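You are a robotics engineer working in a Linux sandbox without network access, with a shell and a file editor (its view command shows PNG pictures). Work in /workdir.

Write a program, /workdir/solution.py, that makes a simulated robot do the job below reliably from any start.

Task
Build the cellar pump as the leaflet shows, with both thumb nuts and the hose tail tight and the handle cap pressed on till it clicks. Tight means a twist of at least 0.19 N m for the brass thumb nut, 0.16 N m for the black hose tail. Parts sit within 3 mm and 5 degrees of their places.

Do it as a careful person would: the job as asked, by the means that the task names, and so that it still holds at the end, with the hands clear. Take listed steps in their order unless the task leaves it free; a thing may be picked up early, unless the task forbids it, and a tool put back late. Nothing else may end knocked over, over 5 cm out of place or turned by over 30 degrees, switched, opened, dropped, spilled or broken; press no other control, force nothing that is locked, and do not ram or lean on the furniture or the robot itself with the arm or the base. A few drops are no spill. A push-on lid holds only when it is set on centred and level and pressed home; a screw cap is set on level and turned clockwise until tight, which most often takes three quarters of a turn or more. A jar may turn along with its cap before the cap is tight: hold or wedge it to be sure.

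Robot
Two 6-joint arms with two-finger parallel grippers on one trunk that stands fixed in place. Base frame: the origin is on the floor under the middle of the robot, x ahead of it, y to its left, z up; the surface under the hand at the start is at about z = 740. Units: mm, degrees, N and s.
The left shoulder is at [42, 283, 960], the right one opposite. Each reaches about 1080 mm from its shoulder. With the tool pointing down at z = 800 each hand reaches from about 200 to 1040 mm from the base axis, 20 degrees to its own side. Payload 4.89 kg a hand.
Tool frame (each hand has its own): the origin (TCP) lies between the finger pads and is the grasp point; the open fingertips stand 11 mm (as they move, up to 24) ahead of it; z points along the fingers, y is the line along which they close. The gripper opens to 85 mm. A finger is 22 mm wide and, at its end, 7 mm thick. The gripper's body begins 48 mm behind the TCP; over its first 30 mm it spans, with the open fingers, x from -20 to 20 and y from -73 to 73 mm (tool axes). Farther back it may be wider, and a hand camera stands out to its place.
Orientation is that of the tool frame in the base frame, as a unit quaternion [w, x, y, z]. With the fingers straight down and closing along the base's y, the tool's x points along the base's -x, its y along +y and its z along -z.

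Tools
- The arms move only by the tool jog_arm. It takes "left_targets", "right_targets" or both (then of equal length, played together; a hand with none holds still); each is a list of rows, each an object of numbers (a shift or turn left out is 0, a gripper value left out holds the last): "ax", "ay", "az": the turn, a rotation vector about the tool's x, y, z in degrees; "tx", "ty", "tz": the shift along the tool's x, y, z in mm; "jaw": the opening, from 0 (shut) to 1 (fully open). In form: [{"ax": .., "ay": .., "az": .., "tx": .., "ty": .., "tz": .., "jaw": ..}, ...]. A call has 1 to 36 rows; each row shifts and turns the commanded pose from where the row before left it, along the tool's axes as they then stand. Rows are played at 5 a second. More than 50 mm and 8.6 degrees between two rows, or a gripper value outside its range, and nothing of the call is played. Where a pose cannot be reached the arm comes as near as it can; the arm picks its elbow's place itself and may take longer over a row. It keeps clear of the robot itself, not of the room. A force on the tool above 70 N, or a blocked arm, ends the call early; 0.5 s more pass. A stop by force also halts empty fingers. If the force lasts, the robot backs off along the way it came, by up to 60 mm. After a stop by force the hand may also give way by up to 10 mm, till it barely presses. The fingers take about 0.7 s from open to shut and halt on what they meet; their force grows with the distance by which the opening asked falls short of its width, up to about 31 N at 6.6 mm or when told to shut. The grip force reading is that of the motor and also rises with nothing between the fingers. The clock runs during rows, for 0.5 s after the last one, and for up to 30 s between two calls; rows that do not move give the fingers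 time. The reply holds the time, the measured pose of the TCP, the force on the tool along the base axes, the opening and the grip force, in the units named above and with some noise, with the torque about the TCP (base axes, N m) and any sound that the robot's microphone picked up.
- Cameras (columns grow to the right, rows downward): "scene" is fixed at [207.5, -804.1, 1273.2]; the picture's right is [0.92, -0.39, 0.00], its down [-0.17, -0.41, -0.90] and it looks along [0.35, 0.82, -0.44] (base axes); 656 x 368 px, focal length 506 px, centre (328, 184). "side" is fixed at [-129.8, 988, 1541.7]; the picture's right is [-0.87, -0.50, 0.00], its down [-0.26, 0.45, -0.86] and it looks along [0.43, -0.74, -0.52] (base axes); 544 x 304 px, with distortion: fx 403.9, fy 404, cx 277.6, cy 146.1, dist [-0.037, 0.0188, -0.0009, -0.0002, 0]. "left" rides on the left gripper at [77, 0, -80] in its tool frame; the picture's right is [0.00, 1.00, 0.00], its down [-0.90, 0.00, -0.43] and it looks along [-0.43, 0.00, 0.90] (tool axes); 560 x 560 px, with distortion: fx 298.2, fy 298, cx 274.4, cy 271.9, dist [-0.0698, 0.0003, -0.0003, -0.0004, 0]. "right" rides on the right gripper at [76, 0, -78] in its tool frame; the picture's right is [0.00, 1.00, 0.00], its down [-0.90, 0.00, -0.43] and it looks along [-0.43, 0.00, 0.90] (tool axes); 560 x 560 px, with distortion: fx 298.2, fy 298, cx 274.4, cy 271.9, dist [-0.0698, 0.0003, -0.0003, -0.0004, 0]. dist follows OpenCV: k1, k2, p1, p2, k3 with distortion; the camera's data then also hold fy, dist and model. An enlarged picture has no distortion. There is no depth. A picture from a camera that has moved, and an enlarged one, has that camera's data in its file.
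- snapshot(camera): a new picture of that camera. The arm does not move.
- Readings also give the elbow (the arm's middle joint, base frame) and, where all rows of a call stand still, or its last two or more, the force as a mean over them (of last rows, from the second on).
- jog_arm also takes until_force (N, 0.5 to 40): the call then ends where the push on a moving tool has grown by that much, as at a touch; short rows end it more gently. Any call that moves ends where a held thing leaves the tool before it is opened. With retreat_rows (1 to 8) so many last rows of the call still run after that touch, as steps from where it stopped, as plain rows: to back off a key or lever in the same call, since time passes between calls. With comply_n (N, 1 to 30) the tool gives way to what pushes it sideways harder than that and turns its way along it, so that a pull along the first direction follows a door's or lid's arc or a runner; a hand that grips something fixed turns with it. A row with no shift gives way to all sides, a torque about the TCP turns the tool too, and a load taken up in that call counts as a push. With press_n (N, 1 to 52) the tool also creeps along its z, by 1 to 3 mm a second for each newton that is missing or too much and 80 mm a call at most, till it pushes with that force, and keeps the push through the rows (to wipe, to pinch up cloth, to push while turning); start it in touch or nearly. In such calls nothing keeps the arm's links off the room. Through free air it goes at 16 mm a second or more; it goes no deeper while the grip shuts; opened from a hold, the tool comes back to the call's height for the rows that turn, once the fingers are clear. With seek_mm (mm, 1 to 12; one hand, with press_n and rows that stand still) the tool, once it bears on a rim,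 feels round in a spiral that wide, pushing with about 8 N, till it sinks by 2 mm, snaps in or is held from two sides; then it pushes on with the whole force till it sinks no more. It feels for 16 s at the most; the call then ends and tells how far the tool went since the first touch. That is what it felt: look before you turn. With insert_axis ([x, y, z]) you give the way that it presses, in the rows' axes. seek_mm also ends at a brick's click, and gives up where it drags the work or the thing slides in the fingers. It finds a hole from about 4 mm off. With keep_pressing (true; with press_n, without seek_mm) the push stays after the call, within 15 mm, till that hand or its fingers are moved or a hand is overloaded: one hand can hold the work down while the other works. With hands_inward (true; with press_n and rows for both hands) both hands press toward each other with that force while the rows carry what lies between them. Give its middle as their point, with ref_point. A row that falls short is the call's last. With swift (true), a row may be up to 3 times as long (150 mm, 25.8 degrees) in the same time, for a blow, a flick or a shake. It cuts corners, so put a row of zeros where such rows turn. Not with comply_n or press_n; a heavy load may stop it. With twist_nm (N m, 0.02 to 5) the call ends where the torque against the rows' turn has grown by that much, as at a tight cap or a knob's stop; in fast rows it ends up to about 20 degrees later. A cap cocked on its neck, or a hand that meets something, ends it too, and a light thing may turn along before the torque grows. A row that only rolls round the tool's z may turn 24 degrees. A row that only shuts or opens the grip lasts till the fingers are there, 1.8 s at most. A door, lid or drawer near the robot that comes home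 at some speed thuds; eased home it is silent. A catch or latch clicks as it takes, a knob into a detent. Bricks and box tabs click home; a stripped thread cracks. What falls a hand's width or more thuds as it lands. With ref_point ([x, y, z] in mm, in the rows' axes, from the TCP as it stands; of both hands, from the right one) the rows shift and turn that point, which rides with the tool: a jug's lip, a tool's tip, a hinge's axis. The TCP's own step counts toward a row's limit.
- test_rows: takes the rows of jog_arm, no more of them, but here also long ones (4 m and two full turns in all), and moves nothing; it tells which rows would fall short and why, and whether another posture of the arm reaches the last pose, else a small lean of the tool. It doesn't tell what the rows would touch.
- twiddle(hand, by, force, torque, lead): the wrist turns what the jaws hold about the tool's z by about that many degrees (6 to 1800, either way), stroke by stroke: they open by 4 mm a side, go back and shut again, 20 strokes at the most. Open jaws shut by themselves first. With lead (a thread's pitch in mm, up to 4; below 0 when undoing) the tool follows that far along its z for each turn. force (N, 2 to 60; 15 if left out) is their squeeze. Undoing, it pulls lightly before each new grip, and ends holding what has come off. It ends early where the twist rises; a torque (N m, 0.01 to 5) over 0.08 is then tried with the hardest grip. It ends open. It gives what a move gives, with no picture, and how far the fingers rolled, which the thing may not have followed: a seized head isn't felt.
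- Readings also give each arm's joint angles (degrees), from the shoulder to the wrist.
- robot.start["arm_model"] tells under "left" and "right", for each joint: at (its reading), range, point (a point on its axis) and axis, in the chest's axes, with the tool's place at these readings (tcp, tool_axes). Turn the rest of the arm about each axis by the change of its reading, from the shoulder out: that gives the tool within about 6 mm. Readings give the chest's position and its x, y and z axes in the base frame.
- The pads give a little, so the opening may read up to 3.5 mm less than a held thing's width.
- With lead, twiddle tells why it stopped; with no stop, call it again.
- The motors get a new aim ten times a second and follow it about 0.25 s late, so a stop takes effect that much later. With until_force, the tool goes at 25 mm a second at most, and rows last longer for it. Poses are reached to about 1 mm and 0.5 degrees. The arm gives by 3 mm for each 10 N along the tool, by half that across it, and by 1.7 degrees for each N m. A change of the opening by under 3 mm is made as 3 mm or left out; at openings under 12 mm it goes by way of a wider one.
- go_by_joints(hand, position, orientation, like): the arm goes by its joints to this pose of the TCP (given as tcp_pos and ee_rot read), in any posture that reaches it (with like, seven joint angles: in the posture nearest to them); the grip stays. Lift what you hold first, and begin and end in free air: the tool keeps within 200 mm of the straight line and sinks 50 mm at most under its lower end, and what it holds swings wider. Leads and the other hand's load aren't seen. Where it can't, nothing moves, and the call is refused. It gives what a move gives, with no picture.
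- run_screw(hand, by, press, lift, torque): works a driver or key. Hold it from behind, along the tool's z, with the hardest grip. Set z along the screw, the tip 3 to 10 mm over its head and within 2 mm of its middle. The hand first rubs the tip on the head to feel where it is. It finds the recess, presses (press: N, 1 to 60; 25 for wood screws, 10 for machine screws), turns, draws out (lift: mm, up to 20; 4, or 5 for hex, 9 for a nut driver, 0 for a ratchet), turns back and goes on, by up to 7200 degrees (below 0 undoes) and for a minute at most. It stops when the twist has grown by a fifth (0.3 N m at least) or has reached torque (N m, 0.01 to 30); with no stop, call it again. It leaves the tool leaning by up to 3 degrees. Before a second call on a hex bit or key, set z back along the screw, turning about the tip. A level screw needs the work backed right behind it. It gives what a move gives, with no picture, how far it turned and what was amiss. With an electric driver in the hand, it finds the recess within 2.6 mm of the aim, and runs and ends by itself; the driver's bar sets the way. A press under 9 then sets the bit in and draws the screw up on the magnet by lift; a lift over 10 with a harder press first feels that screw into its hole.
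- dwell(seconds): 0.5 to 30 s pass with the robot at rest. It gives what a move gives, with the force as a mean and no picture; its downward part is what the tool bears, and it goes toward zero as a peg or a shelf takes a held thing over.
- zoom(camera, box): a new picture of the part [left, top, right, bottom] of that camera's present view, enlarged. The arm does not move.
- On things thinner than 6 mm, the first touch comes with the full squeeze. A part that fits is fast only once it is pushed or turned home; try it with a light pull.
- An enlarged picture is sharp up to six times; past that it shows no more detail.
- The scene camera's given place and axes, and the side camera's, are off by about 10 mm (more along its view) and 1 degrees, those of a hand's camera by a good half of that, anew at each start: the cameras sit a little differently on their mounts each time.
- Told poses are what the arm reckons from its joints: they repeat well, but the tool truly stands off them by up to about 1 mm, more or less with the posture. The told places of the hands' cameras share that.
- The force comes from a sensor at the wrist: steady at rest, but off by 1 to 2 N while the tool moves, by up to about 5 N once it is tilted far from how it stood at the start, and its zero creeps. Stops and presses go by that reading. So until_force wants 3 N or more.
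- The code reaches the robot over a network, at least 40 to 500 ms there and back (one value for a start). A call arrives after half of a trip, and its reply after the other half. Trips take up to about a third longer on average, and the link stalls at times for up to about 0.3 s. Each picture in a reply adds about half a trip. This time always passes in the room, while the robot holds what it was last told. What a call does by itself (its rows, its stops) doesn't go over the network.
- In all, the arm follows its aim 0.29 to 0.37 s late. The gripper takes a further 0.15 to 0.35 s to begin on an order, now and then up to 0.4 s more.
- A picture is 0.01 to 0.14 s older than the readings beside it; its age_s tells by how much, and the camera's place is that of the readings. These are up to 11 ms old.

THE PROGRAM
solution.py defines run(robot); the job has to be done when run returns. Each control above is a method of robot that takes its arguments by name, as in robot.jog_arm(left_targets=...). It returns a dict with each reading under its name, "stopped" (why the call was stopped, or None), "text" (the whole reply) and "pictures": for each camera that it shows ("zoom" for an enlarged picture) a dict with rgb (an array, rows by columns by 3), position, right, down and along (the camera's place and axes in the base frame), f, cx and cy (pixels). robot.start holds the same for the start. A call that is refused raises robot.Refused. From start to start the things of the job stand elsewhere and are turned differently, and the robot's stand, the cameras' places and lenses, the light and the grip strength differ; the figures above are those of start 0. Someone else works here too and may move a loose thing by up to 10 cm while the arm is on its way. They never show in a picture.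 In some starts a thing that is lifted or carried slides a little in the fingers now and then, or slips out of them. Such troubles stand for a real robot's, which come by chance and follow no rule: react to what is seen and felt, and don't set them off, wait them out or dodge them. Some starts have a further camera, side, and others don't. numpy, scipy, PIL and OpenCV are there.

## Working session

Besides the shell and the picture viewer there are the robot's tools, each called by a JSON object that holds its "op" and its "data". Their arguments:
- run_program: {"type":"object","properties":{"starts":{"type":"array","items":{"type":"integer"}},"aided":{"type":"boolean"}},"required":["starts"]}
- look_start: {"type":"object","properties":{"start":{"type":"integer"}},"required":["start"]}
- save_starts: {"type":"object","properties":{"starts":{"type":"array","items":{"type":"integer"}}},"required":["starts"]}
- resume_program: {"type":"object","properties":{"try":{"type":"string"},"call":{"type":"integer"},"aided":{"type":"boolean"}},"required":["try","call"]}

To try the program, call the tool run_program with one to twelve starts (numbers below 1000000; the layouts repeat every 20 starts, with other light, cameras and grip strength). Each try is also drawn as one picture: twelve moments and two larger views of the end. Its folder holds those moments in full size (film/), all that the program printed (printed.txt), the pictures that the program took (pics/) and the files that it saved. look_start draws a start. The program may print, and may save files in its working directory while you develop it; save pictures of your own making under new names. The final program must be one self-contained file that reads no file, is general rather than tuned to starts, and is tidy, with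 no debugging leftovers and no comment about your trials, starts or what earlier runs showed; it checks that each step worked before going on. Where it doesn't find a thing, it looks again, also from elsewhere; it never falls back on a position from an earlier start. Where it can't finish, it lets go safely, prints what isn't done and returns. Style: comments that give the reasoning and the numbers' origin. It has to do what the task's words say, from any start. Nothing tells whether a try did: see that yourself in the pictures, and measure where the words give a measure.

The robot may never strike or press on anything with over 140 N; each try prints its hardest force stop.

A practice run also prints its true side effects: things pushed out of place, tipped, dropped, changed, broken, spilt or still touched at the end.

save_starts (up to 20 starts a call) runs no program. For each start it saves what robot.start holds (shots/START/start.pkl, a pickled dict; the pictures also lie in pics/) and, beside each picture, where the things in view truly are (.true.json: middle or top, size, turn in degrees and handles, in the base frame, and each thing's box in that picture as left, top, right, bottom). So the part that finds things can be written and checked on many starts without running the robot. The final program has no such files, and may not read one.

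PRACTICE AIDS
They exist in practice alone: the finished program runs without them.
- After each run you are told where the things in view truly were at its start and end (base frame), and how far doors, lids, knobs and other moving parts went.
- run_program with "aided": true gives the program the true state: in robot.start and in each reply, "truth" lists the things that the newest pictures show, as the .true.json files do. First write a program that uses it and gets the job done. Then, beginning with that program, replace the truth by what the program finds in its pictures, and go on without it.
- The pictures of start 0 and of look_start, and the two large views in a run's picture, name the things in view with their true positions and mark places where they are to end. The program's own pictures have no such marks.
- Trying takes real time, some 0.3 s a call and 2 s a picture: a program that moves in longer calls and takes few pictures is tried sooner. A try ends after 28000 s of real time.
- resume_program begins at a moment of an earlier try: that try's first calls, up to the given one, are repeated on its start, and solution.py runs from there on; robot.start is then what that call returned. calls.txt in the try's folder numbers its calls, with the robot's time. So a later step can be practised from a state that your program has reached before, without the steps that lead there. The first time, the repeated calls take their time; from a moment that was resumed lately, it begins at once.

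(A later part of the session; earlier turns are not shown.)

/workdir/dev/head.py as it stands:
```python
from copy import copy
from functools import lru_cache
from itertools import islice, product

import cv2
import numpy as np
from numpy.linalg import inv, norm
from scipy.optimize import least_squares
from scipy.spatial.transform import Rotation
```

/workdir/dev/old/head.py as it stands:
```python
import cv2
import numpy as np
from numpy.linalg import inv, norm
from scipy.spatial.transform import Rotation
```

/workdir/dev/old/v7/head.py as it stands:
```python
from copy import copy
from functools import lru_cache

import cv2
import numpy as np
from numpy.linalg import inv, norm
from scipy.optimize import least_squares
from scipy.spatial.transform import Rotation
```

```bash
cd /workdir; ls; ls dev; wc -l dev/p*.py dev/head.py
```

```text
dev
pics
runs
shots
solution.py
start0
build.py
cal5.pkl
cal6.pkl
cal7.pkl
devlib.py
dims.py
dims2.py
harness.py
head.py
lg.sh
lib0.py
mock.py
mont.py
old
p1_geom.py
p2_parts.py
p3_vision.py
p4_hand.py
p5_bench.py
p6_find.py
p7_screw.py
p8_job.py
sub.py
t_detect.py
t_find.py
t_grip.py
t_lost.py
t_nut.py
x_arm.py
y_nutx.py
   222 dev/p1_geom.py
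   141 dev/p2_parts.py
   262 dev/p3_vision.py
   236 dev/p4_hand.py
   333 dev/p5_bench.py
   163 dev/p6_find.py
   128 dev/p7_screw.py
   474 dev/p8_job.py
    10 dev/head.py
  1969 total
```

```bash
cd /workdir; cat dev/p7_screw.py
```

```text
# ------------------------------------------------------------------ screwing by hand


class Screwing:
    """A hand that turns a piece on its thread, stroke by stroke, as the motor beside it leaves
    the fingers only 40 degrees either way from broadside.

    A nut draws the motor down on the soft seal, so its twist rises slowly, and in slow strokes the
    fingers creep round it at about 0.2 N m. It is tightened in brisk ones, in which they slip at
    about 0.35. The wider tail binds within 15 degrees and would get 0.8 that way: it is tightened gently."""

    STROKE = 77.0  # three swift rows

    def __init__(self, hand, piece, broadside):
        self.hand, self.piece, self.gentle = hand, piece, piece.part is TAIL
        self.tip, self.width = piece.wrench
        self.lead = piece.pitch * self.STROKE / 360  # the mm that a stroke takes it down
        self.first = broadside + self.STROKE / 2  # the tool's yaw where a stroke begins
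        self.base = piece.rest[:3, 3].copy()  # the middle of its underside, as this arm reckons
        self.felt = False  # whether the fingers have felt where its axis is
        self.left = None  # the mm of thread that are left
        self.zero = None  # the twist sensor's reading with the fingers open

    def pose(self, share, higher=0.0):
        """The tool's pose at this share of a stroke; it sinks with the thread."""
        height = self.tip + tip_depth(self.width) + higher - share * self.lead
        return tool_at(*self.base + UP * height, yaw=self.first - share * self.STROKE)

    def above(self):
        return self.pose(0.5, self.piece.part.height - self.tip + 25)

    def in_reach(self):
        return all(self.hand.reach(T) is not None for T in (self.pose(0), self.pose(1), self.above()))

    def place(self, base, left):
        """Takes in what a picture shows. Once the fingers have felt the axis, they know it better."""
        self.base, self.left = np.r_[self.base[:2] if self.felt else base[:2], base[2]], left

    def strokes_left(self):
        """How many brisk strokes the thread has room for. The pictures may be out by 1.5 mm."""
        return int((self.left - 1.5 * self.gentle) / self.lead)

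    def sink(self, share):
        sunk = np.clip(self.left + 0.5, 0, share * self.lead)
        self.base[2] -= sunk
        self.left -= sunk

    def twist(self):
        return self.hand.torque[2] - self.zero

    def come_down(self):
        stopped = self.hand.feel(6, (self.pose(0.5, 20), 8), (self.pose(0.5), 4))
        if stopped and self.hand.tool[2, 3] > self.pose(0.5, 2)[2, 3]:
            raise Trouble(f'the fingers met something on their way to the {self.piece.name}')
        # One reading is good to about 0.015 N m.
        self.zero = np.mean([self.hand.torque[2]] + [self.hand.jog([STILL])[f'{self.hand.side}_ft_torque'][2]
                                                     for _ in range(3)])

    def new_grip(self, start):
        """The rows that open the fingers, swing them back and shut them. A row that does nothing
        but open or shut lasts till they are there, so they never drag the piece back."""
        share = wrap(self.first - posture(start)[5]) / self.STROKE
        back = [self.pose(each) for each in np.linspace(share, 0, 4 if share < 1.002 else 5)[1:]]
        return [opening(self.width + 6), *self.hand.rows_through(back, start), opening(0)]

    def play(self, rows):
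        """Plays rows that end with the piece held, and shifts the axis toward where the fingers
        feel no push from the side."""
        reply = self.hand.jog(rows + [STILL], swift=True)
        if reply['stopped']:
            raise Trouble(f"the {self.piece.name} could not be turned: {reply['stopped']}")
        if not self.hand.holds(self.width):
            raise Trouble(f'the {self.piece.name} is not between the fingers')
        across = self.hand.tool[:3, 1]
        self.base += across * (self.hand.force @ across) * GIVE[1] * 0.6
        self.felt = True

    def spin(self, strokes):
        """Brisk strokes, three to a call. Tells whether the piece resists at the end of them."""
        for first in range(0, strokes, 3):
            rows, at = [], self.hand.aim
            for _ in range(min(3, strokes - first)):
                turning = [self.pose(share) for share in (1 / 3, 2 / 3, 1)]
                rows += self.new_grip(at) + self.hand.rows_through(turning, self.pose(0))
                self.sink(1)
                at = turning[-1]
            self.play(rows)
            log('  spun', self.hand.tool[:3, 3], self.hand.force, self.twist(), self.hand.gap)
            if self.twist() > self.piece.twist:
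                break
        return self.twist() > 0.06

    def stroke(self, twist):
        """One slow stroke from a new grip; tells whether it was stopped by a twist of so many N m."""
        hand = self.hand
        self.play(self.new_grip(hand.aim) + [STILL])
        rows = hand.rows_through([self.pose(share) for share in np.arange(1, 13) / 12])
        stopped = hand.jog(rows + [STILL], twist_nm=float(max(0.08, twist - self.twist())))['stopped']
        self.sink(wrap(self.first - posture(hand.tool)[5]) / self.STROKE)
        log('  stroke', twist, 'done', wrap(self.first - posture(hand.tool)[5]), 'now', self.twist(), hand.force, hand.gap, bool(stopped))
        return bool(stopped) and 'torque' in stopped

    def bears(self, twist):
        """Whether the piece stands a twist of so many N m at rest. From a new grip the hand turns on
        by a few degrees at a time, over one of its twelve corners, on which the fingers hold best."""
        self.play(self.new_grip(self.hand.aim) + [STILL])
        for turned in np.arange(1, 11) * (3.5 if self.gentle else 4.5):
            self.play(self.hand.rows_through([self.pose(turned / self.STROKE)]) + [STILL])
            log('  bears', turned, self.twist(), self.hand.force)
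            if self.twist() > twist:
                return True
        return False

    def tighten(self):
        """Turns on till the twist at rest is more than that asked by four times the sensor's noise,
        or by twice that where weak fingers have long given no more."""
        tight, bound = self.piece.twist, 0
        for count in range(14):
            enough = tight + (0.06 if bound < 2 else 0.03)
            # Slipping fingers may end a brisk stroke between two corners, where they feel nothing.
            if self.stroke(tight) if self.gentle else self.spin(3) or count > 2:
                if self.twist() > enough or self.bears(enough):
                    return
                bound += 1
        raise Trouble(f'the {self.piece.name} does not get tight')

    def let_go(self):
        self.hand.jaws(self.width + 8, self.pose(0.5), self.above())
```

```bash
cd /workdir; cat dev/p6_find.py
```

```text
# ------------------------------------------------------------------ finding the parts

# Shifts (x, y) of the place from which the bench is looked over, for when a thing is not found.
OUTLOOKS = ((0, 0), (-130, 0), (60, -190), (60, 190))


class Finder(Bench):
    """Finds the foot and the loose parts in pictures from the hands."""

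    def __init__(self, robot):
        super().__init__(robot)
        self.first_look, self.laid_out = [], {}  # the first pictures of the parts, and where each was in them

    def overview(self, x, y):
        """Four pictures of the bench, from both hands high over either side of this place.
        Together they span about 450 mm ahead and 1100 across."""
        play({hand: hand.glide([hand.eased(shift(z=max(2, TABLE + 260 - hand.tool[2, 3])) @ hand.tool),
                                tool_at(x, y + 240 * hand.sign, TABLE + 390)]) for hand in self.hands}, 85)
        return [Sketch(hand.picture([left, 10, left + 320, 330]), hand) for hand in self.hands for left in (10, 230)]

    def find_foot(self):
        def level(spot):
            return [shift(*spot[:2], TABLE + BOARD) @ turn(z=spin) for spin in range(0, 180, 10)]

        spots = np.array([(x, y, TABLE + 30) for x in range(320, 961, 40) for y in range(-400, 401, 40)])
        for dx, dy in OUTLOOKS:
            sketches = self.overview(620 + dx, dy)
            found = []
            for T in search(FOOT, sketches, spots, level):
                for sketch in sketches:
                    if sketch.view.shows(place(T, FOOT.few)).all():
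                        fitted, (support,) = fit(FOOT.solids, T, [sketch.view], 6.0, (10.0, (1, 1, 8)))
                        ends = [fitted, fitted @ turn(z=180)]
                        arrows = [sketch.area('yellow', place(end, ARROW), 10) for end in ends]
                        log('  foot', fitted[:3, 3], rotvec(fitted), support, arrows)
                        if support > LIKELY and max(arrows) > 20 + 2 * min(arrows):
                            found.append((support, ends[int(np.argmax(arrows))]))
            if found:
                _, T = best_of(found)
                self.foot = shift(*T[:3, 3]) @ turn(z=heading(T[:3, 0]))
                return
        raise Trouble('the pump foot was not found')

    def resting(self, part, spot, anyhow):
        """The poses in which a part may rest at a spot: as laid out, or fallen anyhow."""
        local = place(inv(self.foot), spot) * [1, 1, 0]
        spins = np.arange(0, part.period or 1, 10)
        turns = [turn(z=spin) for spin in spins]
        # Near the board's edge a part may lean outward, with one side on the bench.
        outward = local - np.clip(local, [-310, -80, 0], [310, 160, 0])
        if 0 < norm(outward) < 90:
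            turns += [turn(*tilt * unit(np.cross(UP, outward))) @ each for tilt in (11, 22) for each in turns]
        # The tail and the poppet stand on little, and are as likely to lie; the shaft stands only in a hole.
        if anyhow or part in (TAIL, POPPET):
            turns = [] if part is SHAFT else turns
            turns += [turn(y=180) @ turn(z=spin) for spin in spins if part not in REVERSIBLE]
            turns += [turn(z=way) @ turn(y=tilt) @ turn(z=spin) for way in range(0, 360, 15)
                      for tilt in ((90,) if part is SHAFT else (68, 90, 108)) for spin in range(0, part.period or 1, 90)]
        # What has fallen may also have come to rest on the pump.
        lifts = (0, 30, 60) if anyhow and distance(FOOT.solids, local) < 25 else (0,)
        poses = []
        for each in turns:
            T = shift(*local) @ each @ shift(*-part.middle)
            points = place(T, part.few)
            sunk = (ground(points, FIXTURES if part is SEAL else FIXTURES[:1]) - points[:, 2]).max()
            poses += [self.foot @ shift(z=sunk + lift) @ T for lift in lifts]
        return poses

    def judge(self, piece, T, sketches):
        """Fits a loose piece near a pose. Gives a mark for its edges and its colour, and the pose."""
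        # A few edges that peep out from behind another thing would match anything.
        points, others = place(T, piece.part.few), self.others(piece)
        sketches = [sketch for sketch in sketches if sketch.view.shows(points).mean() > 0.85
                    and hidden(others, points, sketch.view.eye).mean() < 0.65]
        if not sketches:
            return 0.0, T
        views = [sketch.view for sketch in sketches]
        support, T = self.measure(piece, T, views, 3.0, LEVEL)
        better, leaning = self.measure(piece, T, views, 2.0, RESTING)
        if better > support + 0.03:
            support, T = better, leaning
        if piece.part in REVERSIBLE and T[2, 2] < 0:
            T = piece.part.flipped(T)
        # Upside down is the less likely where the pictures leave it open.
        return (support * max(sketch.coloured(piece.part, T).item() for sketch in sketches)
                * (0.85 if T[2, 2] < -0.7 else 1)), T

    def leaning(self, part, T, sketches):
        """The likeliest pose of a part that is tipped from pose T, as it leans on something."""
        slid, low = [], place(T, part.few)[:, 2].min()
        sketches = [sketch for sketch in sketches if sketch.view.shows(T[:3, 3])] or sketches
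        for way, tilt in product(range(0, 360, 45), (9, 18, 27)):
            tipped = about(place(T, part.middle), turn(*tilt * turn(z=way)[:3, 0])) @ T
            tipped = shift(z=low - place(tipped, part.few)[:, 2].min()) @ tipped
            slid += [sketch.slide(part, tipped, 8) for sketch in sketches]
        return best_of(slid)[1]

    def find(self, piece, sketches, spots, anyhow, guesses=(), misses=()):
        """Seeks a loose piece at the guessed poses and round these spots, and counts less what is
        near a place where it has been missed. Gives the best mark and pose."""
        part, others = piece.part, self.others(piece) + [Placed(BENCH[1:], self.foot)]

        def free(T):
            return (distance(others, place(T, part.few)) < 1).mean() < 0.25

        def weighed(mark, T):
            return mark * 0.7 ** sum(norm(place(T, part.middle) - miss) < 20 for miss in misses), T

        poses = search(part, sketches, spots, lambda spot: self.resting(part, spot, anyhow), free)
        best = best_of([(0.0, None), *(weighed(*self.judge(piece, T, sketches)) for T in (*guesses, *poses))])
        if anyhow and best[0] < SURE:
            best = best_of([best, *(weighed(*self.judge(piece, self.leaning(part, T, sketches), sketches)) for T in poses)])
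        if best[1] is not None and part in (POPPET, NUT, SEAL):  # their two ends look much alike
            best = best_of([best, weighed(*self.judge(piece, part.flipped(best[1]), sketches))])
        log('  find', piece.name, best[0], None if best[1] is None else (place(inv(self.foot) @ best[1], part.middle), round(angle(best[1][:3, 2], UP))))
        return best

    def find_again(self, piece, sketches, thorough):
        """Seeks a loose piece as laid out, or near where it was; if thorough, then anyhow and anywhere.
        Gives the best mark and pose."""
        spots = place(self.foot, [(x, y, 15) for x in range(-600, 601, 40) for y in range(-400, 201, 40)])
        homes = [self.foot @ SHAFT_HOME] if piece.part is SHAFT else []
        if piece.last_seen is None:
            if homes:  # white and thin, it shows well only from close by, where it is checked
                return 1.0, homes[0]
            stages = [(spots[distance(self.others(piece), spots) > piece.part.radius - 40], False, []), (spots, True, [])]
        else:
            # Someone may have moved it by 100 mm; what fell may have rolled, or be on its seat.
            # The pump has the colours of many parts, so it comes last.
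            near = norm((spots - piece.last_seen)[:, :2], axis=1) < 200
            apart = distance(FOOT.solids, place(inv(self.foot), spots) * [1, 1, 0]) >= 25
            seats = [shift(z=higher) @ self.foot @ piece.seat for higher in np.arange(0, piece.bears + 2, 3) if thorough]
            stages = [(spots[near & apart], True, seats + homes), (spots[~near & apart], True, []), (spots[~apart], True, [])]
        best = FAINT, None
        for stage in stages if thorough else stages[:1]:
            best = best_of([best, self.find(piece, sketches, *stage, piece.misses)])
            if best[0] > LIKELY:
                break
        return best

    def look_round(self, wanted):
        """Looks the bench over, also from elsewhere, till the wanted piece is found. The others are
        checked too, the large ones first, as they hide and resemble small ones. What has gone
        missing is sought where the bench has changed since the first look."""
        for dx, dy in OUTLOOKS:
            sketches = self.overview(self.foot[0, 3] + 15 + dx, self.foot[1, 3] + dy)
            loose = sorted(self.loose(), key=lambda piece: -piece.part.area)
            for piece in loose:
                if (piece.rest is not None and piece.part is not SHAFT
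                        and any(sketch.view.shows(piece.points()).all() for sketch in sketches)
                        and self.judge(piece, piece.rest, sketches)[0] < FAINT):
                    piece.lose()
            for piece in (piece for piece in loose if piece.rest is None):
                telling = sketches
                if piece in self.laid_out and (dx, dy) == OUTLOOKS[0]:
                    own = [points for other, points in self.laid_out.items() if other.part is piece.part]
                    telling = [sketch.news(before, own) for sketch, before in zip(sketches, self.first_look)]
                piece.mark, piece.rest = self.find_again(piece, telling, piece is wanted)
            if not self.first_look:
                self.first_look, self.laid_out = sketches, {piece: piece.points() for piece in self.standing()}
            if wanted.rest is not None:
                return
        raise Trouble(f'the {wanted.name} was not found')
```

```bash
cd /workdir; cat dev/p8_job.py
```

```text
# ------------------------------------------------------------------ picking up


class Picker(Finder):
    """Gets a piece into a hand, held along its axis."""

    def grips_along(self, piece, leans=(0,)):
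        """The ways to take a piece from above: (merit, tool pose in its frame, its width there).
        The seal stays only in fingers that reach well below its flange."""
        return [(-1.5 * higher, tool_at(0, 0, piece.tip + higher, yaw=spin) @ turn(y=lean)
                 @ shift(z=-tip_depth(piece.width)), piece.width)
                for spin, lean, higher in product(piece.spins, leans, (0, 1.2) if piece.part is SEAL else (0, 1.5, 3, 4.5))]

    def grips_across(self, piece):
        """The ways to take one that lies, by its lower end. The camera should be at that end, out of
        the other hand's way. One that is upside down is taken aslant, from any side."""
        down = place(inv(piece.pose), piece.pose[:3, 3] - UP)
        ways = (((-40, -47), range(0, 360, 30), (0, -4, -8)) if down[2] > 0.7
                else ((0, -12, 12, -24, 24), (0, -15, 15), (0,)))
        grips = []
        for rank, (height, width, deepest) in enumerate(CROSS_GRIPS.get(piece.part, ())):
            for lean, roll, offset, share, yaw in product(*ways, (1, 0.7, 0.4, 0.2), (0, 180)):
                grip = (shift(z=height + offset) @ turn(z=heading(down) + roll) @ turn(y=90 + lean) @ turn(z=yaw)
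                        @ shift(z=share * deepest - tip_depth(width)))
                # The fingertips should pass its axis by 4 mm, where it is deepest between them.
                past = min(4, share * deepest + max(lean, 0) / 10)
                if distance(fingers(round(width + 1)), place(inv(grip), piece.part.skin)).min() > -0.2:
                    grips.append((2 * (past + share) - abs(lean) / 8 + 3 * (yaw > 0) - 4 * rank + offset / 4, grip, width))
        return grips

    def grips_beside(self, piece, held, gap):
        """The ways to take a piece along its axis while a hand has it at this grip: (merit, grip).
        With its pads across the giver's, the taker sets right what those left open."""
        giver = [Placed(fingers(round(gap)) + WRIST, held)]
        rooms = [(distance(giver, place(grip, gripper_skin(piece.opened(width)))).min(), merit, grip)
                 for merit, grip, width in self.grips_along(piece)]
        return [(merit + 2 * min(room, 7) + 3 * abs(grip[:3, 0] @ held[:3, 1]), grip)
                for room, merit, grip in rooms if room > 1]

    def mounting_pose(self, hand, piece, grasp):
        """The tool's pose that puts the piece on its seat, turned as suits the hand best, and its merit."""
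        seat = self.foot @ piece.seat
        if norm(piece.seat[:2, 3]):
            spins = [self.broadside(piece) - posture(seat @ inv(grasp))[5]]
        else:
            spins = np.arange(0, 360, piece.part.period or 15)
        points = gripper_skin(round(min(85, piece.size + 8)))
        pump = [Placed(self.pump(), self.foot)]
        mouth = place(shift(z=piece.entry + HOVER) @ seat, piece.part.few * [1, 1, 0])
        best = -np.inf, None
        for spin in spins:
            goal = seat @ turn(z=spin) @ inv(grasp)
            merit = min(self.room(place(shift(z=3) @ goal, points), [piece]), 12) - abs(posture(goal)[5]) / 60
            if merit > best[0] and hand.reach(goal) is not None:
                merit -= 6 * hidden(pump, mouth, hand.eye(shift(z=piece.entry + HOVER) @ goal)).mean()
                best = best_of([best, (merit, goal)])
        return best

    def broadside(self, piece):
        """The tool's yaw that has both fingers beside the motor and the camera on the outside."""
        return heading(self.foot[:3, :3] @ -piece.seat[:3, 3])

    def roomy(self, piece, grips):
        """Those of the grips for which there is room, for either hand, the best first."""
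        threaded = piece.twist and self.seated(piece, piece.pose, piece.play)
        choices = []
        for merit, grip, width in grips:
            goal = piece.pose @ grip
            lean = angle(goal[:3, 2], -UP)
            if lean > 55 or threaded and abs(wrap(posture(goal)[5] - self.broadside(piece))) > 10:
                continue
            # The open fingers end higher up than those that have shut on it.
            room = self.room(place(goal, gripper_skin(round(width))), [piece], 6) + 1
            for back in (0, 25, 50) if room > 0.4 else ():
                room = self.room(place(goal @ shift(z=-back), gripper_skin(piece.opened(width))), [piece], room)
            for hand in self.hands:
                side = hand.sign * (goal[1, 3] - self.foot[1, 3])
                if room > 0.4 and side > -170:
                    choices.append((merit + 2 * room - abs(posture(goal)[5]) / 60 - lean / 10 + 3 * np.tanh(side / 100),
                                    hand, grip, width))
        return best_first(choices)

    def usable(self, piece, hand, grip):
        """Whether a hand can reach a grip, and see the piece on its way there."""
        points, others = place(piece.pose, piece.part.few), self.others(piece)
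        return all(hand.reach(T) is not None and hidden(others, points, hand.eye(T)).mean() < 0.35
                   for T in (piece.pose @ grip, self.approach(piece, hand, grip)))

    def choose_grip(self, piece):
        """The best hand, grip and width to take a piece with; None if there are none."""
        if angle(piece.pose[:3, 2], UP) < 50:
            for leans in ((0,), (-12, 12)):  # a leaning tool reaches 50 mm farther
                for merit, hand, grip, width in self.roomy(piece, self.grips_along(piece, leans)):
                    if self.usable(piece, hand, grip) and (
                            not piece.part.period or self.mounting_pose(hand, piece, inv(grip))[0] > 1):
                        log('  grip', hand.side, posture(piece.pose @ grip), 'merit', merit)
                        return hand, grip, width
            return None
        # One that lies should leave the other hand room; if it does not, it is still taken to a freer place.
        usable = (choice for choice in self.roomy(piece, self.grips_across(piece)) if self.usable(piece, *choice[1:3]))
        choices = [(merit + best_of([(-20,), *self.grips_beside(piece, grip, width)])[0], hand, grip, width)
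                   for merit, hand, grip, width in islice(usable, 20)]
        log('  grip across', [(round(c[0], 1), c[1].side, posture(piece.pose @ c[2]), c[3]) for c in best_first(choices)[:1]], 'of', len(choices))
        return best_of(choices)[1:] if choices else None

    def approach(self, piece, hand, grip):
        """The pose from which the fingers feel their way to a grip: 15 mm short of the piece, and
        above the ceiling if the arm reaches that high."""
        goal = piece.pose @ grip
        short = max(35, 15 + tip_depth(0) - place(inv(grip), piece.part.skin)[:, 2].min())
        lowest = place(goal, gripper_skin(50))[:, 2].min()
        high = goal @ shift(z=-max(short, (lowest - self.ceiling()) / goal[2, 2]))
        return high if hand.reach(high) is not None else goal @ shift(z=-short)

    def close_on(self, hand, piece, at, grip, width, view):
        """From behind the grip: comes round the piece that was seen at this pose, looks again and shuts."""
        goal = at @ grip
        back = (inv(goal) @ hand.tool)[2, 3]
        if hand.feel(6, (goal @ shift(z=back + 10), 5), (goal, 5)) and norm((inv(goal) @ hand.tool)[:3, 3]) > 3:
            raise Trouble(f'the fingers met something on their way to the {piece.name}')
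        near = hand.look(place(at, piece.part.skin))
        support, seen = self.measure(piece, at, [near], 3.0, FREE)
        if support < FAINT or piece.part.apart(seen, at)[0] > 7:
            raise Trouble(f'the {piece.name} has moved')
        _, at = self.measure(piece, seen, [view, near], 1.5, FREE)
        if angle(at[:3, 2], UP) < 3:  # then it stands flat
            at = about(place(at, piece.part.middle), swing(at[:3, 2], UP)) @ at
        hand.settle(at @ grip, 1.0)
        if piece.part is SHAFT and angle(grip[:3, 2], -UP) > 45:
            hand.feel(4, (shift(z=-4) @ hand.aim, 0.8))  # only fingertips on the ground get under its middle
        hand.jaws(SEAL_SQUEEZE if piece.part is SEAL else 0)
        log('  closed', hand.gap, hand.squeeze, hand.force, hand.tool[:3, 3])
        if not hand.holds(width):
            raise Trouble(f'the fingers missed the {piece.name}')
        # The pads draw it into the middle between them.
        grasp = inv(hand.tool) @ at
        pinch = place(grasp @ grip, UP * (tip_depth(width) - 5))
        grasp = shift(y=-pinch[1]) @ about(pinch, swing(grasp[:3, 2], grasp[:3, 2] * [1, 0, 1])) @ grasp
        if piece.part is SEAL:  # it narrows along the way they shut
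            grasp = grasp @ turn(z=heading(inv(grasp)[:3, 1]) - 90)
        piece.hand, piece.grasp, piece.span = hand, grasp, hand.gap
        piece.rest, piece.fitted = None, False

    def bed(self, hand, piece, yaw, gather):
        """Both fingertips press the seal level in the casing's mouth, twice, crosswise. With
        `gather` they first close round its flange, which brings it to the middle."""
        for each in (yaw, yaw + 90):
            top = tool_at(*place(self.foot @ piece.seat, UP * (SEAL.height + tip_depth(44))), yaw=each)
            self.travel(hand, shift(z=35) @ top, 80 if gather else 44)
            if gather and each == yaw:
                hand.feel(6, (shift(z=tip_depth(55) - tip_depth(44) - 2.3) @ top, 4))
                hand.jaws(55)
                hand.jaws(75, shift(z=35) @ top)
            hand.jaws(44)
            hand.feel(8, (shift(z=15) @ top, 5), (shift(z=-2) @ top, 1.5))
            log('  bed', each, gather, hand.tool[2, 3] - top[2, 3], hand.force)
            hand.go(shift(z=35) @ top, speed=0.5)
        hand.jaws(70)

    def settled(self, piece, hands):
        """Whether a piece that no hand holds is on its seat. The soft seal may hang askew over it."""
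        for yaw, gather in ((-90, False), (-45, False), (-90, True), (-45, False)) if piece.part is SEAL else ():
            if self.check(piece, hands, LIKELY):
                return True
            hands = hands[:1]
            self.bed(hands[0], piece, yaw, gather)
        return self.check(piece, hands, LIKELY)

    def look_from(self, point, count):
        """Brings the nearer hand's camera over a point, each time from another side. Gives that hand."""
        hand = self.hands[int(point[1] > self.foot[1, 3])]
        leans = [(0, 0), (0, -25), (-25 * hand.sign, 0), (25 * hand.sign, 0), (0, -25)]
        goals = [hand.camera_over(point, 260, *lean) for lean in leans[count:] + leans]
        self.travel(hand, next((goal for goal in goals if hand.reach(goal) is not None), goals[0]), 85)
        return hand

    def pick(self, piece):
        """Finds a piece, goes over it, finds it again from there, and shuts the fingers on it.
        One that turns out to be on its seat already is left there."""
        if piece.rest is None:
            self.look_round(piece)
        for count in range(5):
            # What showed poorly from afar, or leaves no room for a grip, may have been mistaken.
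            choice = self.choose_grip(piece) if count or piece.mark > SURE else None
            middle = place(piece.rest, piece.part.middle)
            if choice:
                hand, grip, width = choice
                self.travel(hand, self.approach(piece, hand, grip), piece.opened(width))
            else:
                hand = self.look_from(middle, count)
            spots = [middle] if choice else [middle + (x, y, 0) for x, y in product((-35, 0, 35), repeat=2)]
            sketch = Sketch(hand.look(piece.points(), 25 if choice else 60), hand)
            mark, T = self.find(piece, [sketch], spots, piece.last_seen is not None, [piece.rest])
            if mark < LIKELY:
                piece.misses.append(middle)
                raise Trouble(f'the {piece.name} is not where it was')
            off, turned = piece.part.apart(T, piece.rest)
            piece.rest = piece.part.alike(T, piece.rest)
            if norm((T - self.foot @ piece.seat)[:2, 3]) < 14 and (piece.part is not CAP or self.clicked()):
                if self.settled(piece, [hand]):
                    return None
            if choice and off < 6 and turned < 8:
                return self.close_on(hand, piece, piece.rest, grip, width, sketch.view)
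        raise Trouble(f'no grip on the {piece.name} was found')

    def hand_over(self, piece):
        """Passes a piece that is held across to the other hand, which takes it along its axis.
        The two tools meet in a V, high over the free front of the bench."""
        giver, taker = piece.hand, self.other(piece.hand)
        half = angle(-UP, piece.grasp[:3, 2]) / 2
        meeting = shift(self.foot[0, 3] - 120, self.foot[1, 3], self.foot[2, 3] + 200)
        meeting[:3, :3] = Rotation.align_vectors([place(turn(x=way * giver.sign * half), UP) for way in (-1, 1)],
                                                 [-UP, piece.grasp[:3, 2]])[0].as_matrix()
        self.travel(giver, meeting)
        self.measure_held(piece, [giver.look(piece.points())])
        choices = [(merit - abs(posture(piece.pose @ grip)[5]) / 60, grip)
                   for merit, grip in self.grips_beside(piece, inv(piece.grasp), giver.gap)
                   if taker.reach(piece.pose @ grip) is not None]
        if not choices:
            raise Trouble(f'the {piece.name} cannot be handed over')
        _, grip = best_of(choices)
        log('  hand over', posture(giver.tool), posture(piece.pose @ grip), max(c[0] for c in choices))
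        ready = piece.pose @ grip @ shift(z=piece.tip - piece.part.height - 20)
        self.move(taker, ready @ shift(z=-70), piece.opened(piece.width))
        taker.go(ready, speed=0.5)
        view = taker.look(piece.points())
        support, at = self.measure(piece, piece.pose, [view], 3.0, FREE)
        if support < FAINT:
            raise Trouble(f'the other hand does not see the {piece.name}')
        self.close_on(taker, piece, at, grip, piece.width, view)
        giver.jaws(giver.gap + 20)
        taker.go(taker.aim @ shift(z=-60), speed=0.5)
        giver.go(giver.aim @ shift(z=-80), speed=0.5)

    def along(self, piece):
        """Whether a piece is held along its axis, and not across."""
        return angle(piece.grasp[:3, 2], -UP) < 45

    def put_down(self, piece):
        """Sets what a hand holds on the nearest free part of the board, to take it anew."""
        hand = piece.hand
        upright = swing(piece.pose[:3, 2], UP) if self.along(piece) else swing(hand.tool[:3, 2], -UP)
        tool = upright @ shift(*-hand.tool[:3, 3]) @ hand.tool
        points = np.vstack([gripper_skin(piece.opened(hand.gap)), place(piece.grasp, piece.shape.skin)])
        spots = [place(self.foot, (-hand.sign * x, y, 0)) for x in range(120, 281, 40) for y in range(-60, 141, 40)]
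        goals = [shift(*spot + UP * (12 - place(tool, points)[:, 2].min())) @ tool for spot in spots]
        goal = max(goals, key=lambda T: self.room(place(T, points[::3]) * [1, 1, 0] + UP * (self.foot[2, 3] + 25)))
        self.travel(hand, shift(z=self.ceiling() - self.foot[2, 3] - 12) @ goal)
        hand.feel(5, (goal, 5), (shift(z=-25) @ goal, 2))
        piece.release()
        hand.jaws(piece.opened(hand.gap), shift(z=100) @ hand.aim)


# ------------------------------------------------------------------ the job

# A piece comes to a halt this many mm over where it enters, as it may have slid down in the fingers.
HOVER = 14
ATTEMPTS = 8


class Job(Picker):
    """Builds the pump, step by step."""

    def align(self, piece, hands):
        """Brings the piece just over where it enters; gives the tool's pose when it is home."""
        hand = piece.hand
        for _ in range(4):
            views, offset = self.survey(hands, piece)
            self.measure_held(piece, views, offset)
            held, seat = offset @ piece.pose, self.foot @ piece.seat
            if angle(piece.grasp[:3, 2], -UP) > 20:
                raise Trouble(f'the {piece.name} has swung in the fingers')
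            if piece.guide:  # that has some play of its own
                mouth = piece.seat[:3, 3] - piece.guide.seat[:3, 3]
                mouth[2] = min(mouth[2] + piece.entry, piece.guide.part.height)
                seat[:2, 3] = place(piece.guide.rest, mouth)[:2]
            goal = piece.part.alike(seat, held)
            home = inv(offset) @ goal @ inv(piece.grasp)
            off, turned = norm((goal - held)[:2, 3]), piece.part.apart(goal, held)[1]
            log('  off', (goal - held)[:3, 3], turned, 'grasp', piece.grasp[:3, 3], piece.grasp[:3, 2])
            if off < 3 and turned < 3:
                hand.settle(shift(z=piece.entry + 5) @ home, 0.45)
                return home
            hand.go(shift(z=piece.entry + HOVER) @ home, speed=0.3)
        raise Trouble(f'the {piece.name} does not hold still in the fingers')

    def lower(self, piece, home, seek):
        """Lowers the piece till it bears; tells whether that was at the height where it should."""
        hand, low, high = piece.hand, piece.bears - 4, max(piece.bears + 2, piece.play)
        if piece.part is SEAL:
            # A knock on the fingertips makes it spring out of them. So they stop 2 mm over the
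            # casing's rim, which its flange is to lie on, and it drops the rest of the way.
            over = piece.bears + 2 - (piece.grasp[2, 3] - tip_depth(hand.gap))
            touched = hand.feel(4, (shift(z=over + 6) @ home, 4), (shift(z=over) @ home, 1.5))
            log('  lowered', touched, over, hand.tool[:3, 3] - home[:3, 3], hand.force, hand.gap)
            if not touched and hand.gap > piece.size - 4:
                # It has sprung back round, and has spread the fingers: they can now go down to the rim.
                hand.feel(4, (shift(z=-6) @ hand.aim, 1.0))
                log('  to the rim', hand.tool[:3, 3] - home[:3, 3], hand.force, hand.gap)
                hand.jaws(piece.size + 4)
            return not touched or hand.tool[2, 3] - home[2, 3] < over + 2
        touched = hand.feel(6, (shift(z=low) @ home, 2))
        for force in (9, 12):
            left = hand.tool[2, 3] - home[2, 3]
            log('  lowered', touched, hand.tool[:3, 3] - home[:3, 3], hand.force, hand.torque)
            if not touched or left < high:
                break
            if left < piece.entry - 2:
                # It has entered and sticks: the hand yields to the push from the side and tries harder.
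                yielded = shift(*hand.force[:2] * GIVE[:2]) @ hand.aim
                touched = hand.feel(force, (shift(z=home[2, 3] + low - yielded[2, 3]) @ yielded, 2))
            elif seek:
                hand.jog([STILL] * 5, press_n=9, seek_mm=4)
                touched, seek = hand.feel(force, (shift(z=home[2, 3] + low - hand.aim[2, 3]) @ hand.aim, 2)), False
        return touched and -2 < hand.tool[2, 3] - home[2, 3] < high

    def insert(self, piece, careful):
        """Puts a piece on the pump as far as it slides. The other hand's camera helps with the thin
        shaft, whose lean the hand's own cannot tell, and wherever a try has failed."""
        hand = piece.hand
        _, home = self.mounting_pose(hand, piece, piece.grasp)
        if home is None:
            raise Trouble(f'the {piece.name} is held so that it cannot be put on')
        self.travel(hand, shift(z=piece.entry + HOVER) @ home)
        hands = [hand]
        for attempt in range(3):
            if len(hands) < 2 and (careful or attempt or piece.part is SHAFT):
                hands = self.watch(hand, place(piece.pose, piece.shape.few * [1, 1, 0.3]))
            home = self.align(piece, hands)
            if self.lower(piece, home, seek=attempt > 0):
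                return hands
            # The height was wrong, or the piece has slid in the fingers or out of them: the picture tells.
            views, offset = self.survey(hands, piece)
            if self.sits(piece, views, SURE) is not None:
                return hands
            self.measure_held(piece, views, offset)
            held = offset @ piece.pose
            if self.seated(piece, held, piece.bears):
                return hands
            hand.go(shift(z=(self.foot @ piece.seat - held)[2, 3] + piece.entry + HOVER) @ hand.aim, speed=0.2)
        raise Trouble(f'the {piece.name} does not go on')

    def press(self, piece):
        """Presses the cap on, harder each time, till it clicks. The fingertips bear on its dome."""
        for force in (15, 28, 40, 52, None):
            if self.clicked():
                return
            if force:
                piece.hand.jog([STILL] * 6, press_n=force)
                log('  pressed', force, piece.hand.tool[:3, 3], piece.hand.force)
        raise Trouble(f'the {piece.name} does not click')

    def put_on(self, piece, careful):
        """Puts a piece that is in a hand on the pump, lets go of it and checks it."""
        hands = [piece.hand]
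        if not self.seated(piece, piece.pose, max(piece.bears, piece.play)):
            if not self.along(piece):
                self.hand_over(piece)
            for hand in self.hands:
                hand.clicked = False
            hands = self.insert(piece, careful)
        if piece.part is CAP:
            self.press(piece)
        hand = piece.hand
        piece.release()
        hand.jaws(piece.size + 10, shift(z=piece.part.height - piece.tip + 25) @ hand.aim)
        if not self.settled(piece, hands):
            raise Trouble(f'the {piece.name} is not on its seat')

    def follow_thread(self, screwing):
        """Looks where a piece is on its thread, and tells the screwing hand."""
        piece = screwing.piece
        views, offset = self.survey([screwing.hand], piece)
        T = self.sits(piece, views, LIKELY)
        if T is None:
            piece.lose()
            raise Trouble(f'the {piece.name} is not on its thread')
        piece.rest = T
        screwing.place((inv(offset) @ T)[:3, 3], (T - self.foot @ piece.seat)[2, 3])

    def screw_on(self, piece, tight):
        """Screws a piece down till the pictures show its thread nearly ended, and tightens it if asked."""
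        nearest = sorted(self.hands, key=lambda hand: norm((hand.tool - piece.rest)[:3, 3]))
        able = [each for each in (Screwing(hand, piece, self.broadside(piece)) for hand in nearest) if each.in_reach()]
        if not able:
            raise Trouble(f'no hand can turn the {piece.name}')
        screwing, vain = able[0], 0
        self.travel(screwing.hand, screwing.above(), screwing.width + 10)
        self.follow_thread(screwing)
        screwing.come_down()
        while screwing.strokes_left() > 0:
            strokes, before = min(12, screwing.strokes_left()), screwing.left
            resists = screwing.spin(strokes)
            self.follow_thread(screwing)
            log('  run down', strokes, 'sunk', before - screwing.left, 'left', screwing.left)
            stands = before - screwing.left < 0.3 * strokes * screwing.lead
            if (resists or stands) and screwing.left < 2:  # it bears already
                break
            vain += stands
            if vain == 3:
                raise Trouble(f'the thread does not take the {piece.name}')
        if tight:
            screwing.tighten()
        screwing.let_go()
        self.follow_thread(screwing)
        if tight and not self.seated(piece, piece.rest):
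            raise Trouble(f'the {piece.name} has jammed above its seat')

    def fit_piece(self, piece, careful):
        """Takes a piece and puts it on, unless it is there already, and screws it on if it has a thread."""
        if not piece.fitted and not piece.hand:
            self.pick(piece)
        if piece.hand:
            self.put_on(piece, careful)
        # The motor rocks on the soft seal, so no nut is tightened till both are down.
        last = all(other.fitted for other in self.pieces if other.part is piece.part)
        if piece.twist:
            self.screw_on(piece, last)
        piece.done = last

    def recover(self, piece, anew):
        """After a trouble: draws the empty hands back, and gives up a piece that has left the
        fingers or is guided by the pump. One that is held across, or with `anew` any, is set down."""
        if piece.pose is not None and not piece.fitted and (
                not piece.hand or not piece.hand.holds(piece.span)
                or self.seated(piece, piece.pose, max(piece.entry - 5, piece.bears))):
            piece.lose()
        for hand in self.hands:
            if hand is not piece.hand and hand.tool[2, 3] < self.foot[2, 3] + 260:
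                hand.jaws(max(hand.gap, piece.wrench[1]) + 8, hand.eased(hand.aim @ shift(z=-70)))
        if piece.hand and (anew or not self.along(piece)):
            self.put_down(piece)

    def succeeds(self, subject, action, *arguments):
        """Tries an action, and says what went wrong."""
        try:
            action(*arguments)
            return True
        except (Trouble, self.robot.Refused) as trouble:
            print(f'With the {subject}: {trouble}.')
            return False

    def step(self, piece):
        """One step of the leaflet, taken up again after each trouble."""
        for attempt in range(ATTEMPTS):
            if self.succeeds(piece.name, self.fit_piece, piece, attempt > 0 and piece.hand is not None):
                return
            self.succeeds(piece.name, self.recover, piece, attempt % 2 == 1)
        raise Trouble(f'the {piece.name} failed {ATTEMPTS} times')

    def build(self):
        self.find_foot()
        for hand in self.hands:
            self.calibrate(hand)
        for piece in self.steps:
            self.step(piece)
            checkpoint(self, self.steps.index(piece))

    def leave(self):
        """Sets down what a hand may still hold, and takes both hands away from the pump."""
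        for hand in self.hands if self.foot is not None else ():
            if self.held(hand):
                self.succeeds(f'{hand.side} hand', self.put_down, self.held(hand))
            self.succeeds(f'{hand.side} hand', self.park, hand)


def run(robot):
    job = Job(robot)
    try:
        job.build()
        print('The pump is built.')
    except (Trouble, robot.Refused) as trouble:
        print(f'Stopped, as {trouble}. Not done:', ', '.join(piece.name for piece in job.pieces if not piece.done))
    job.leave()
```

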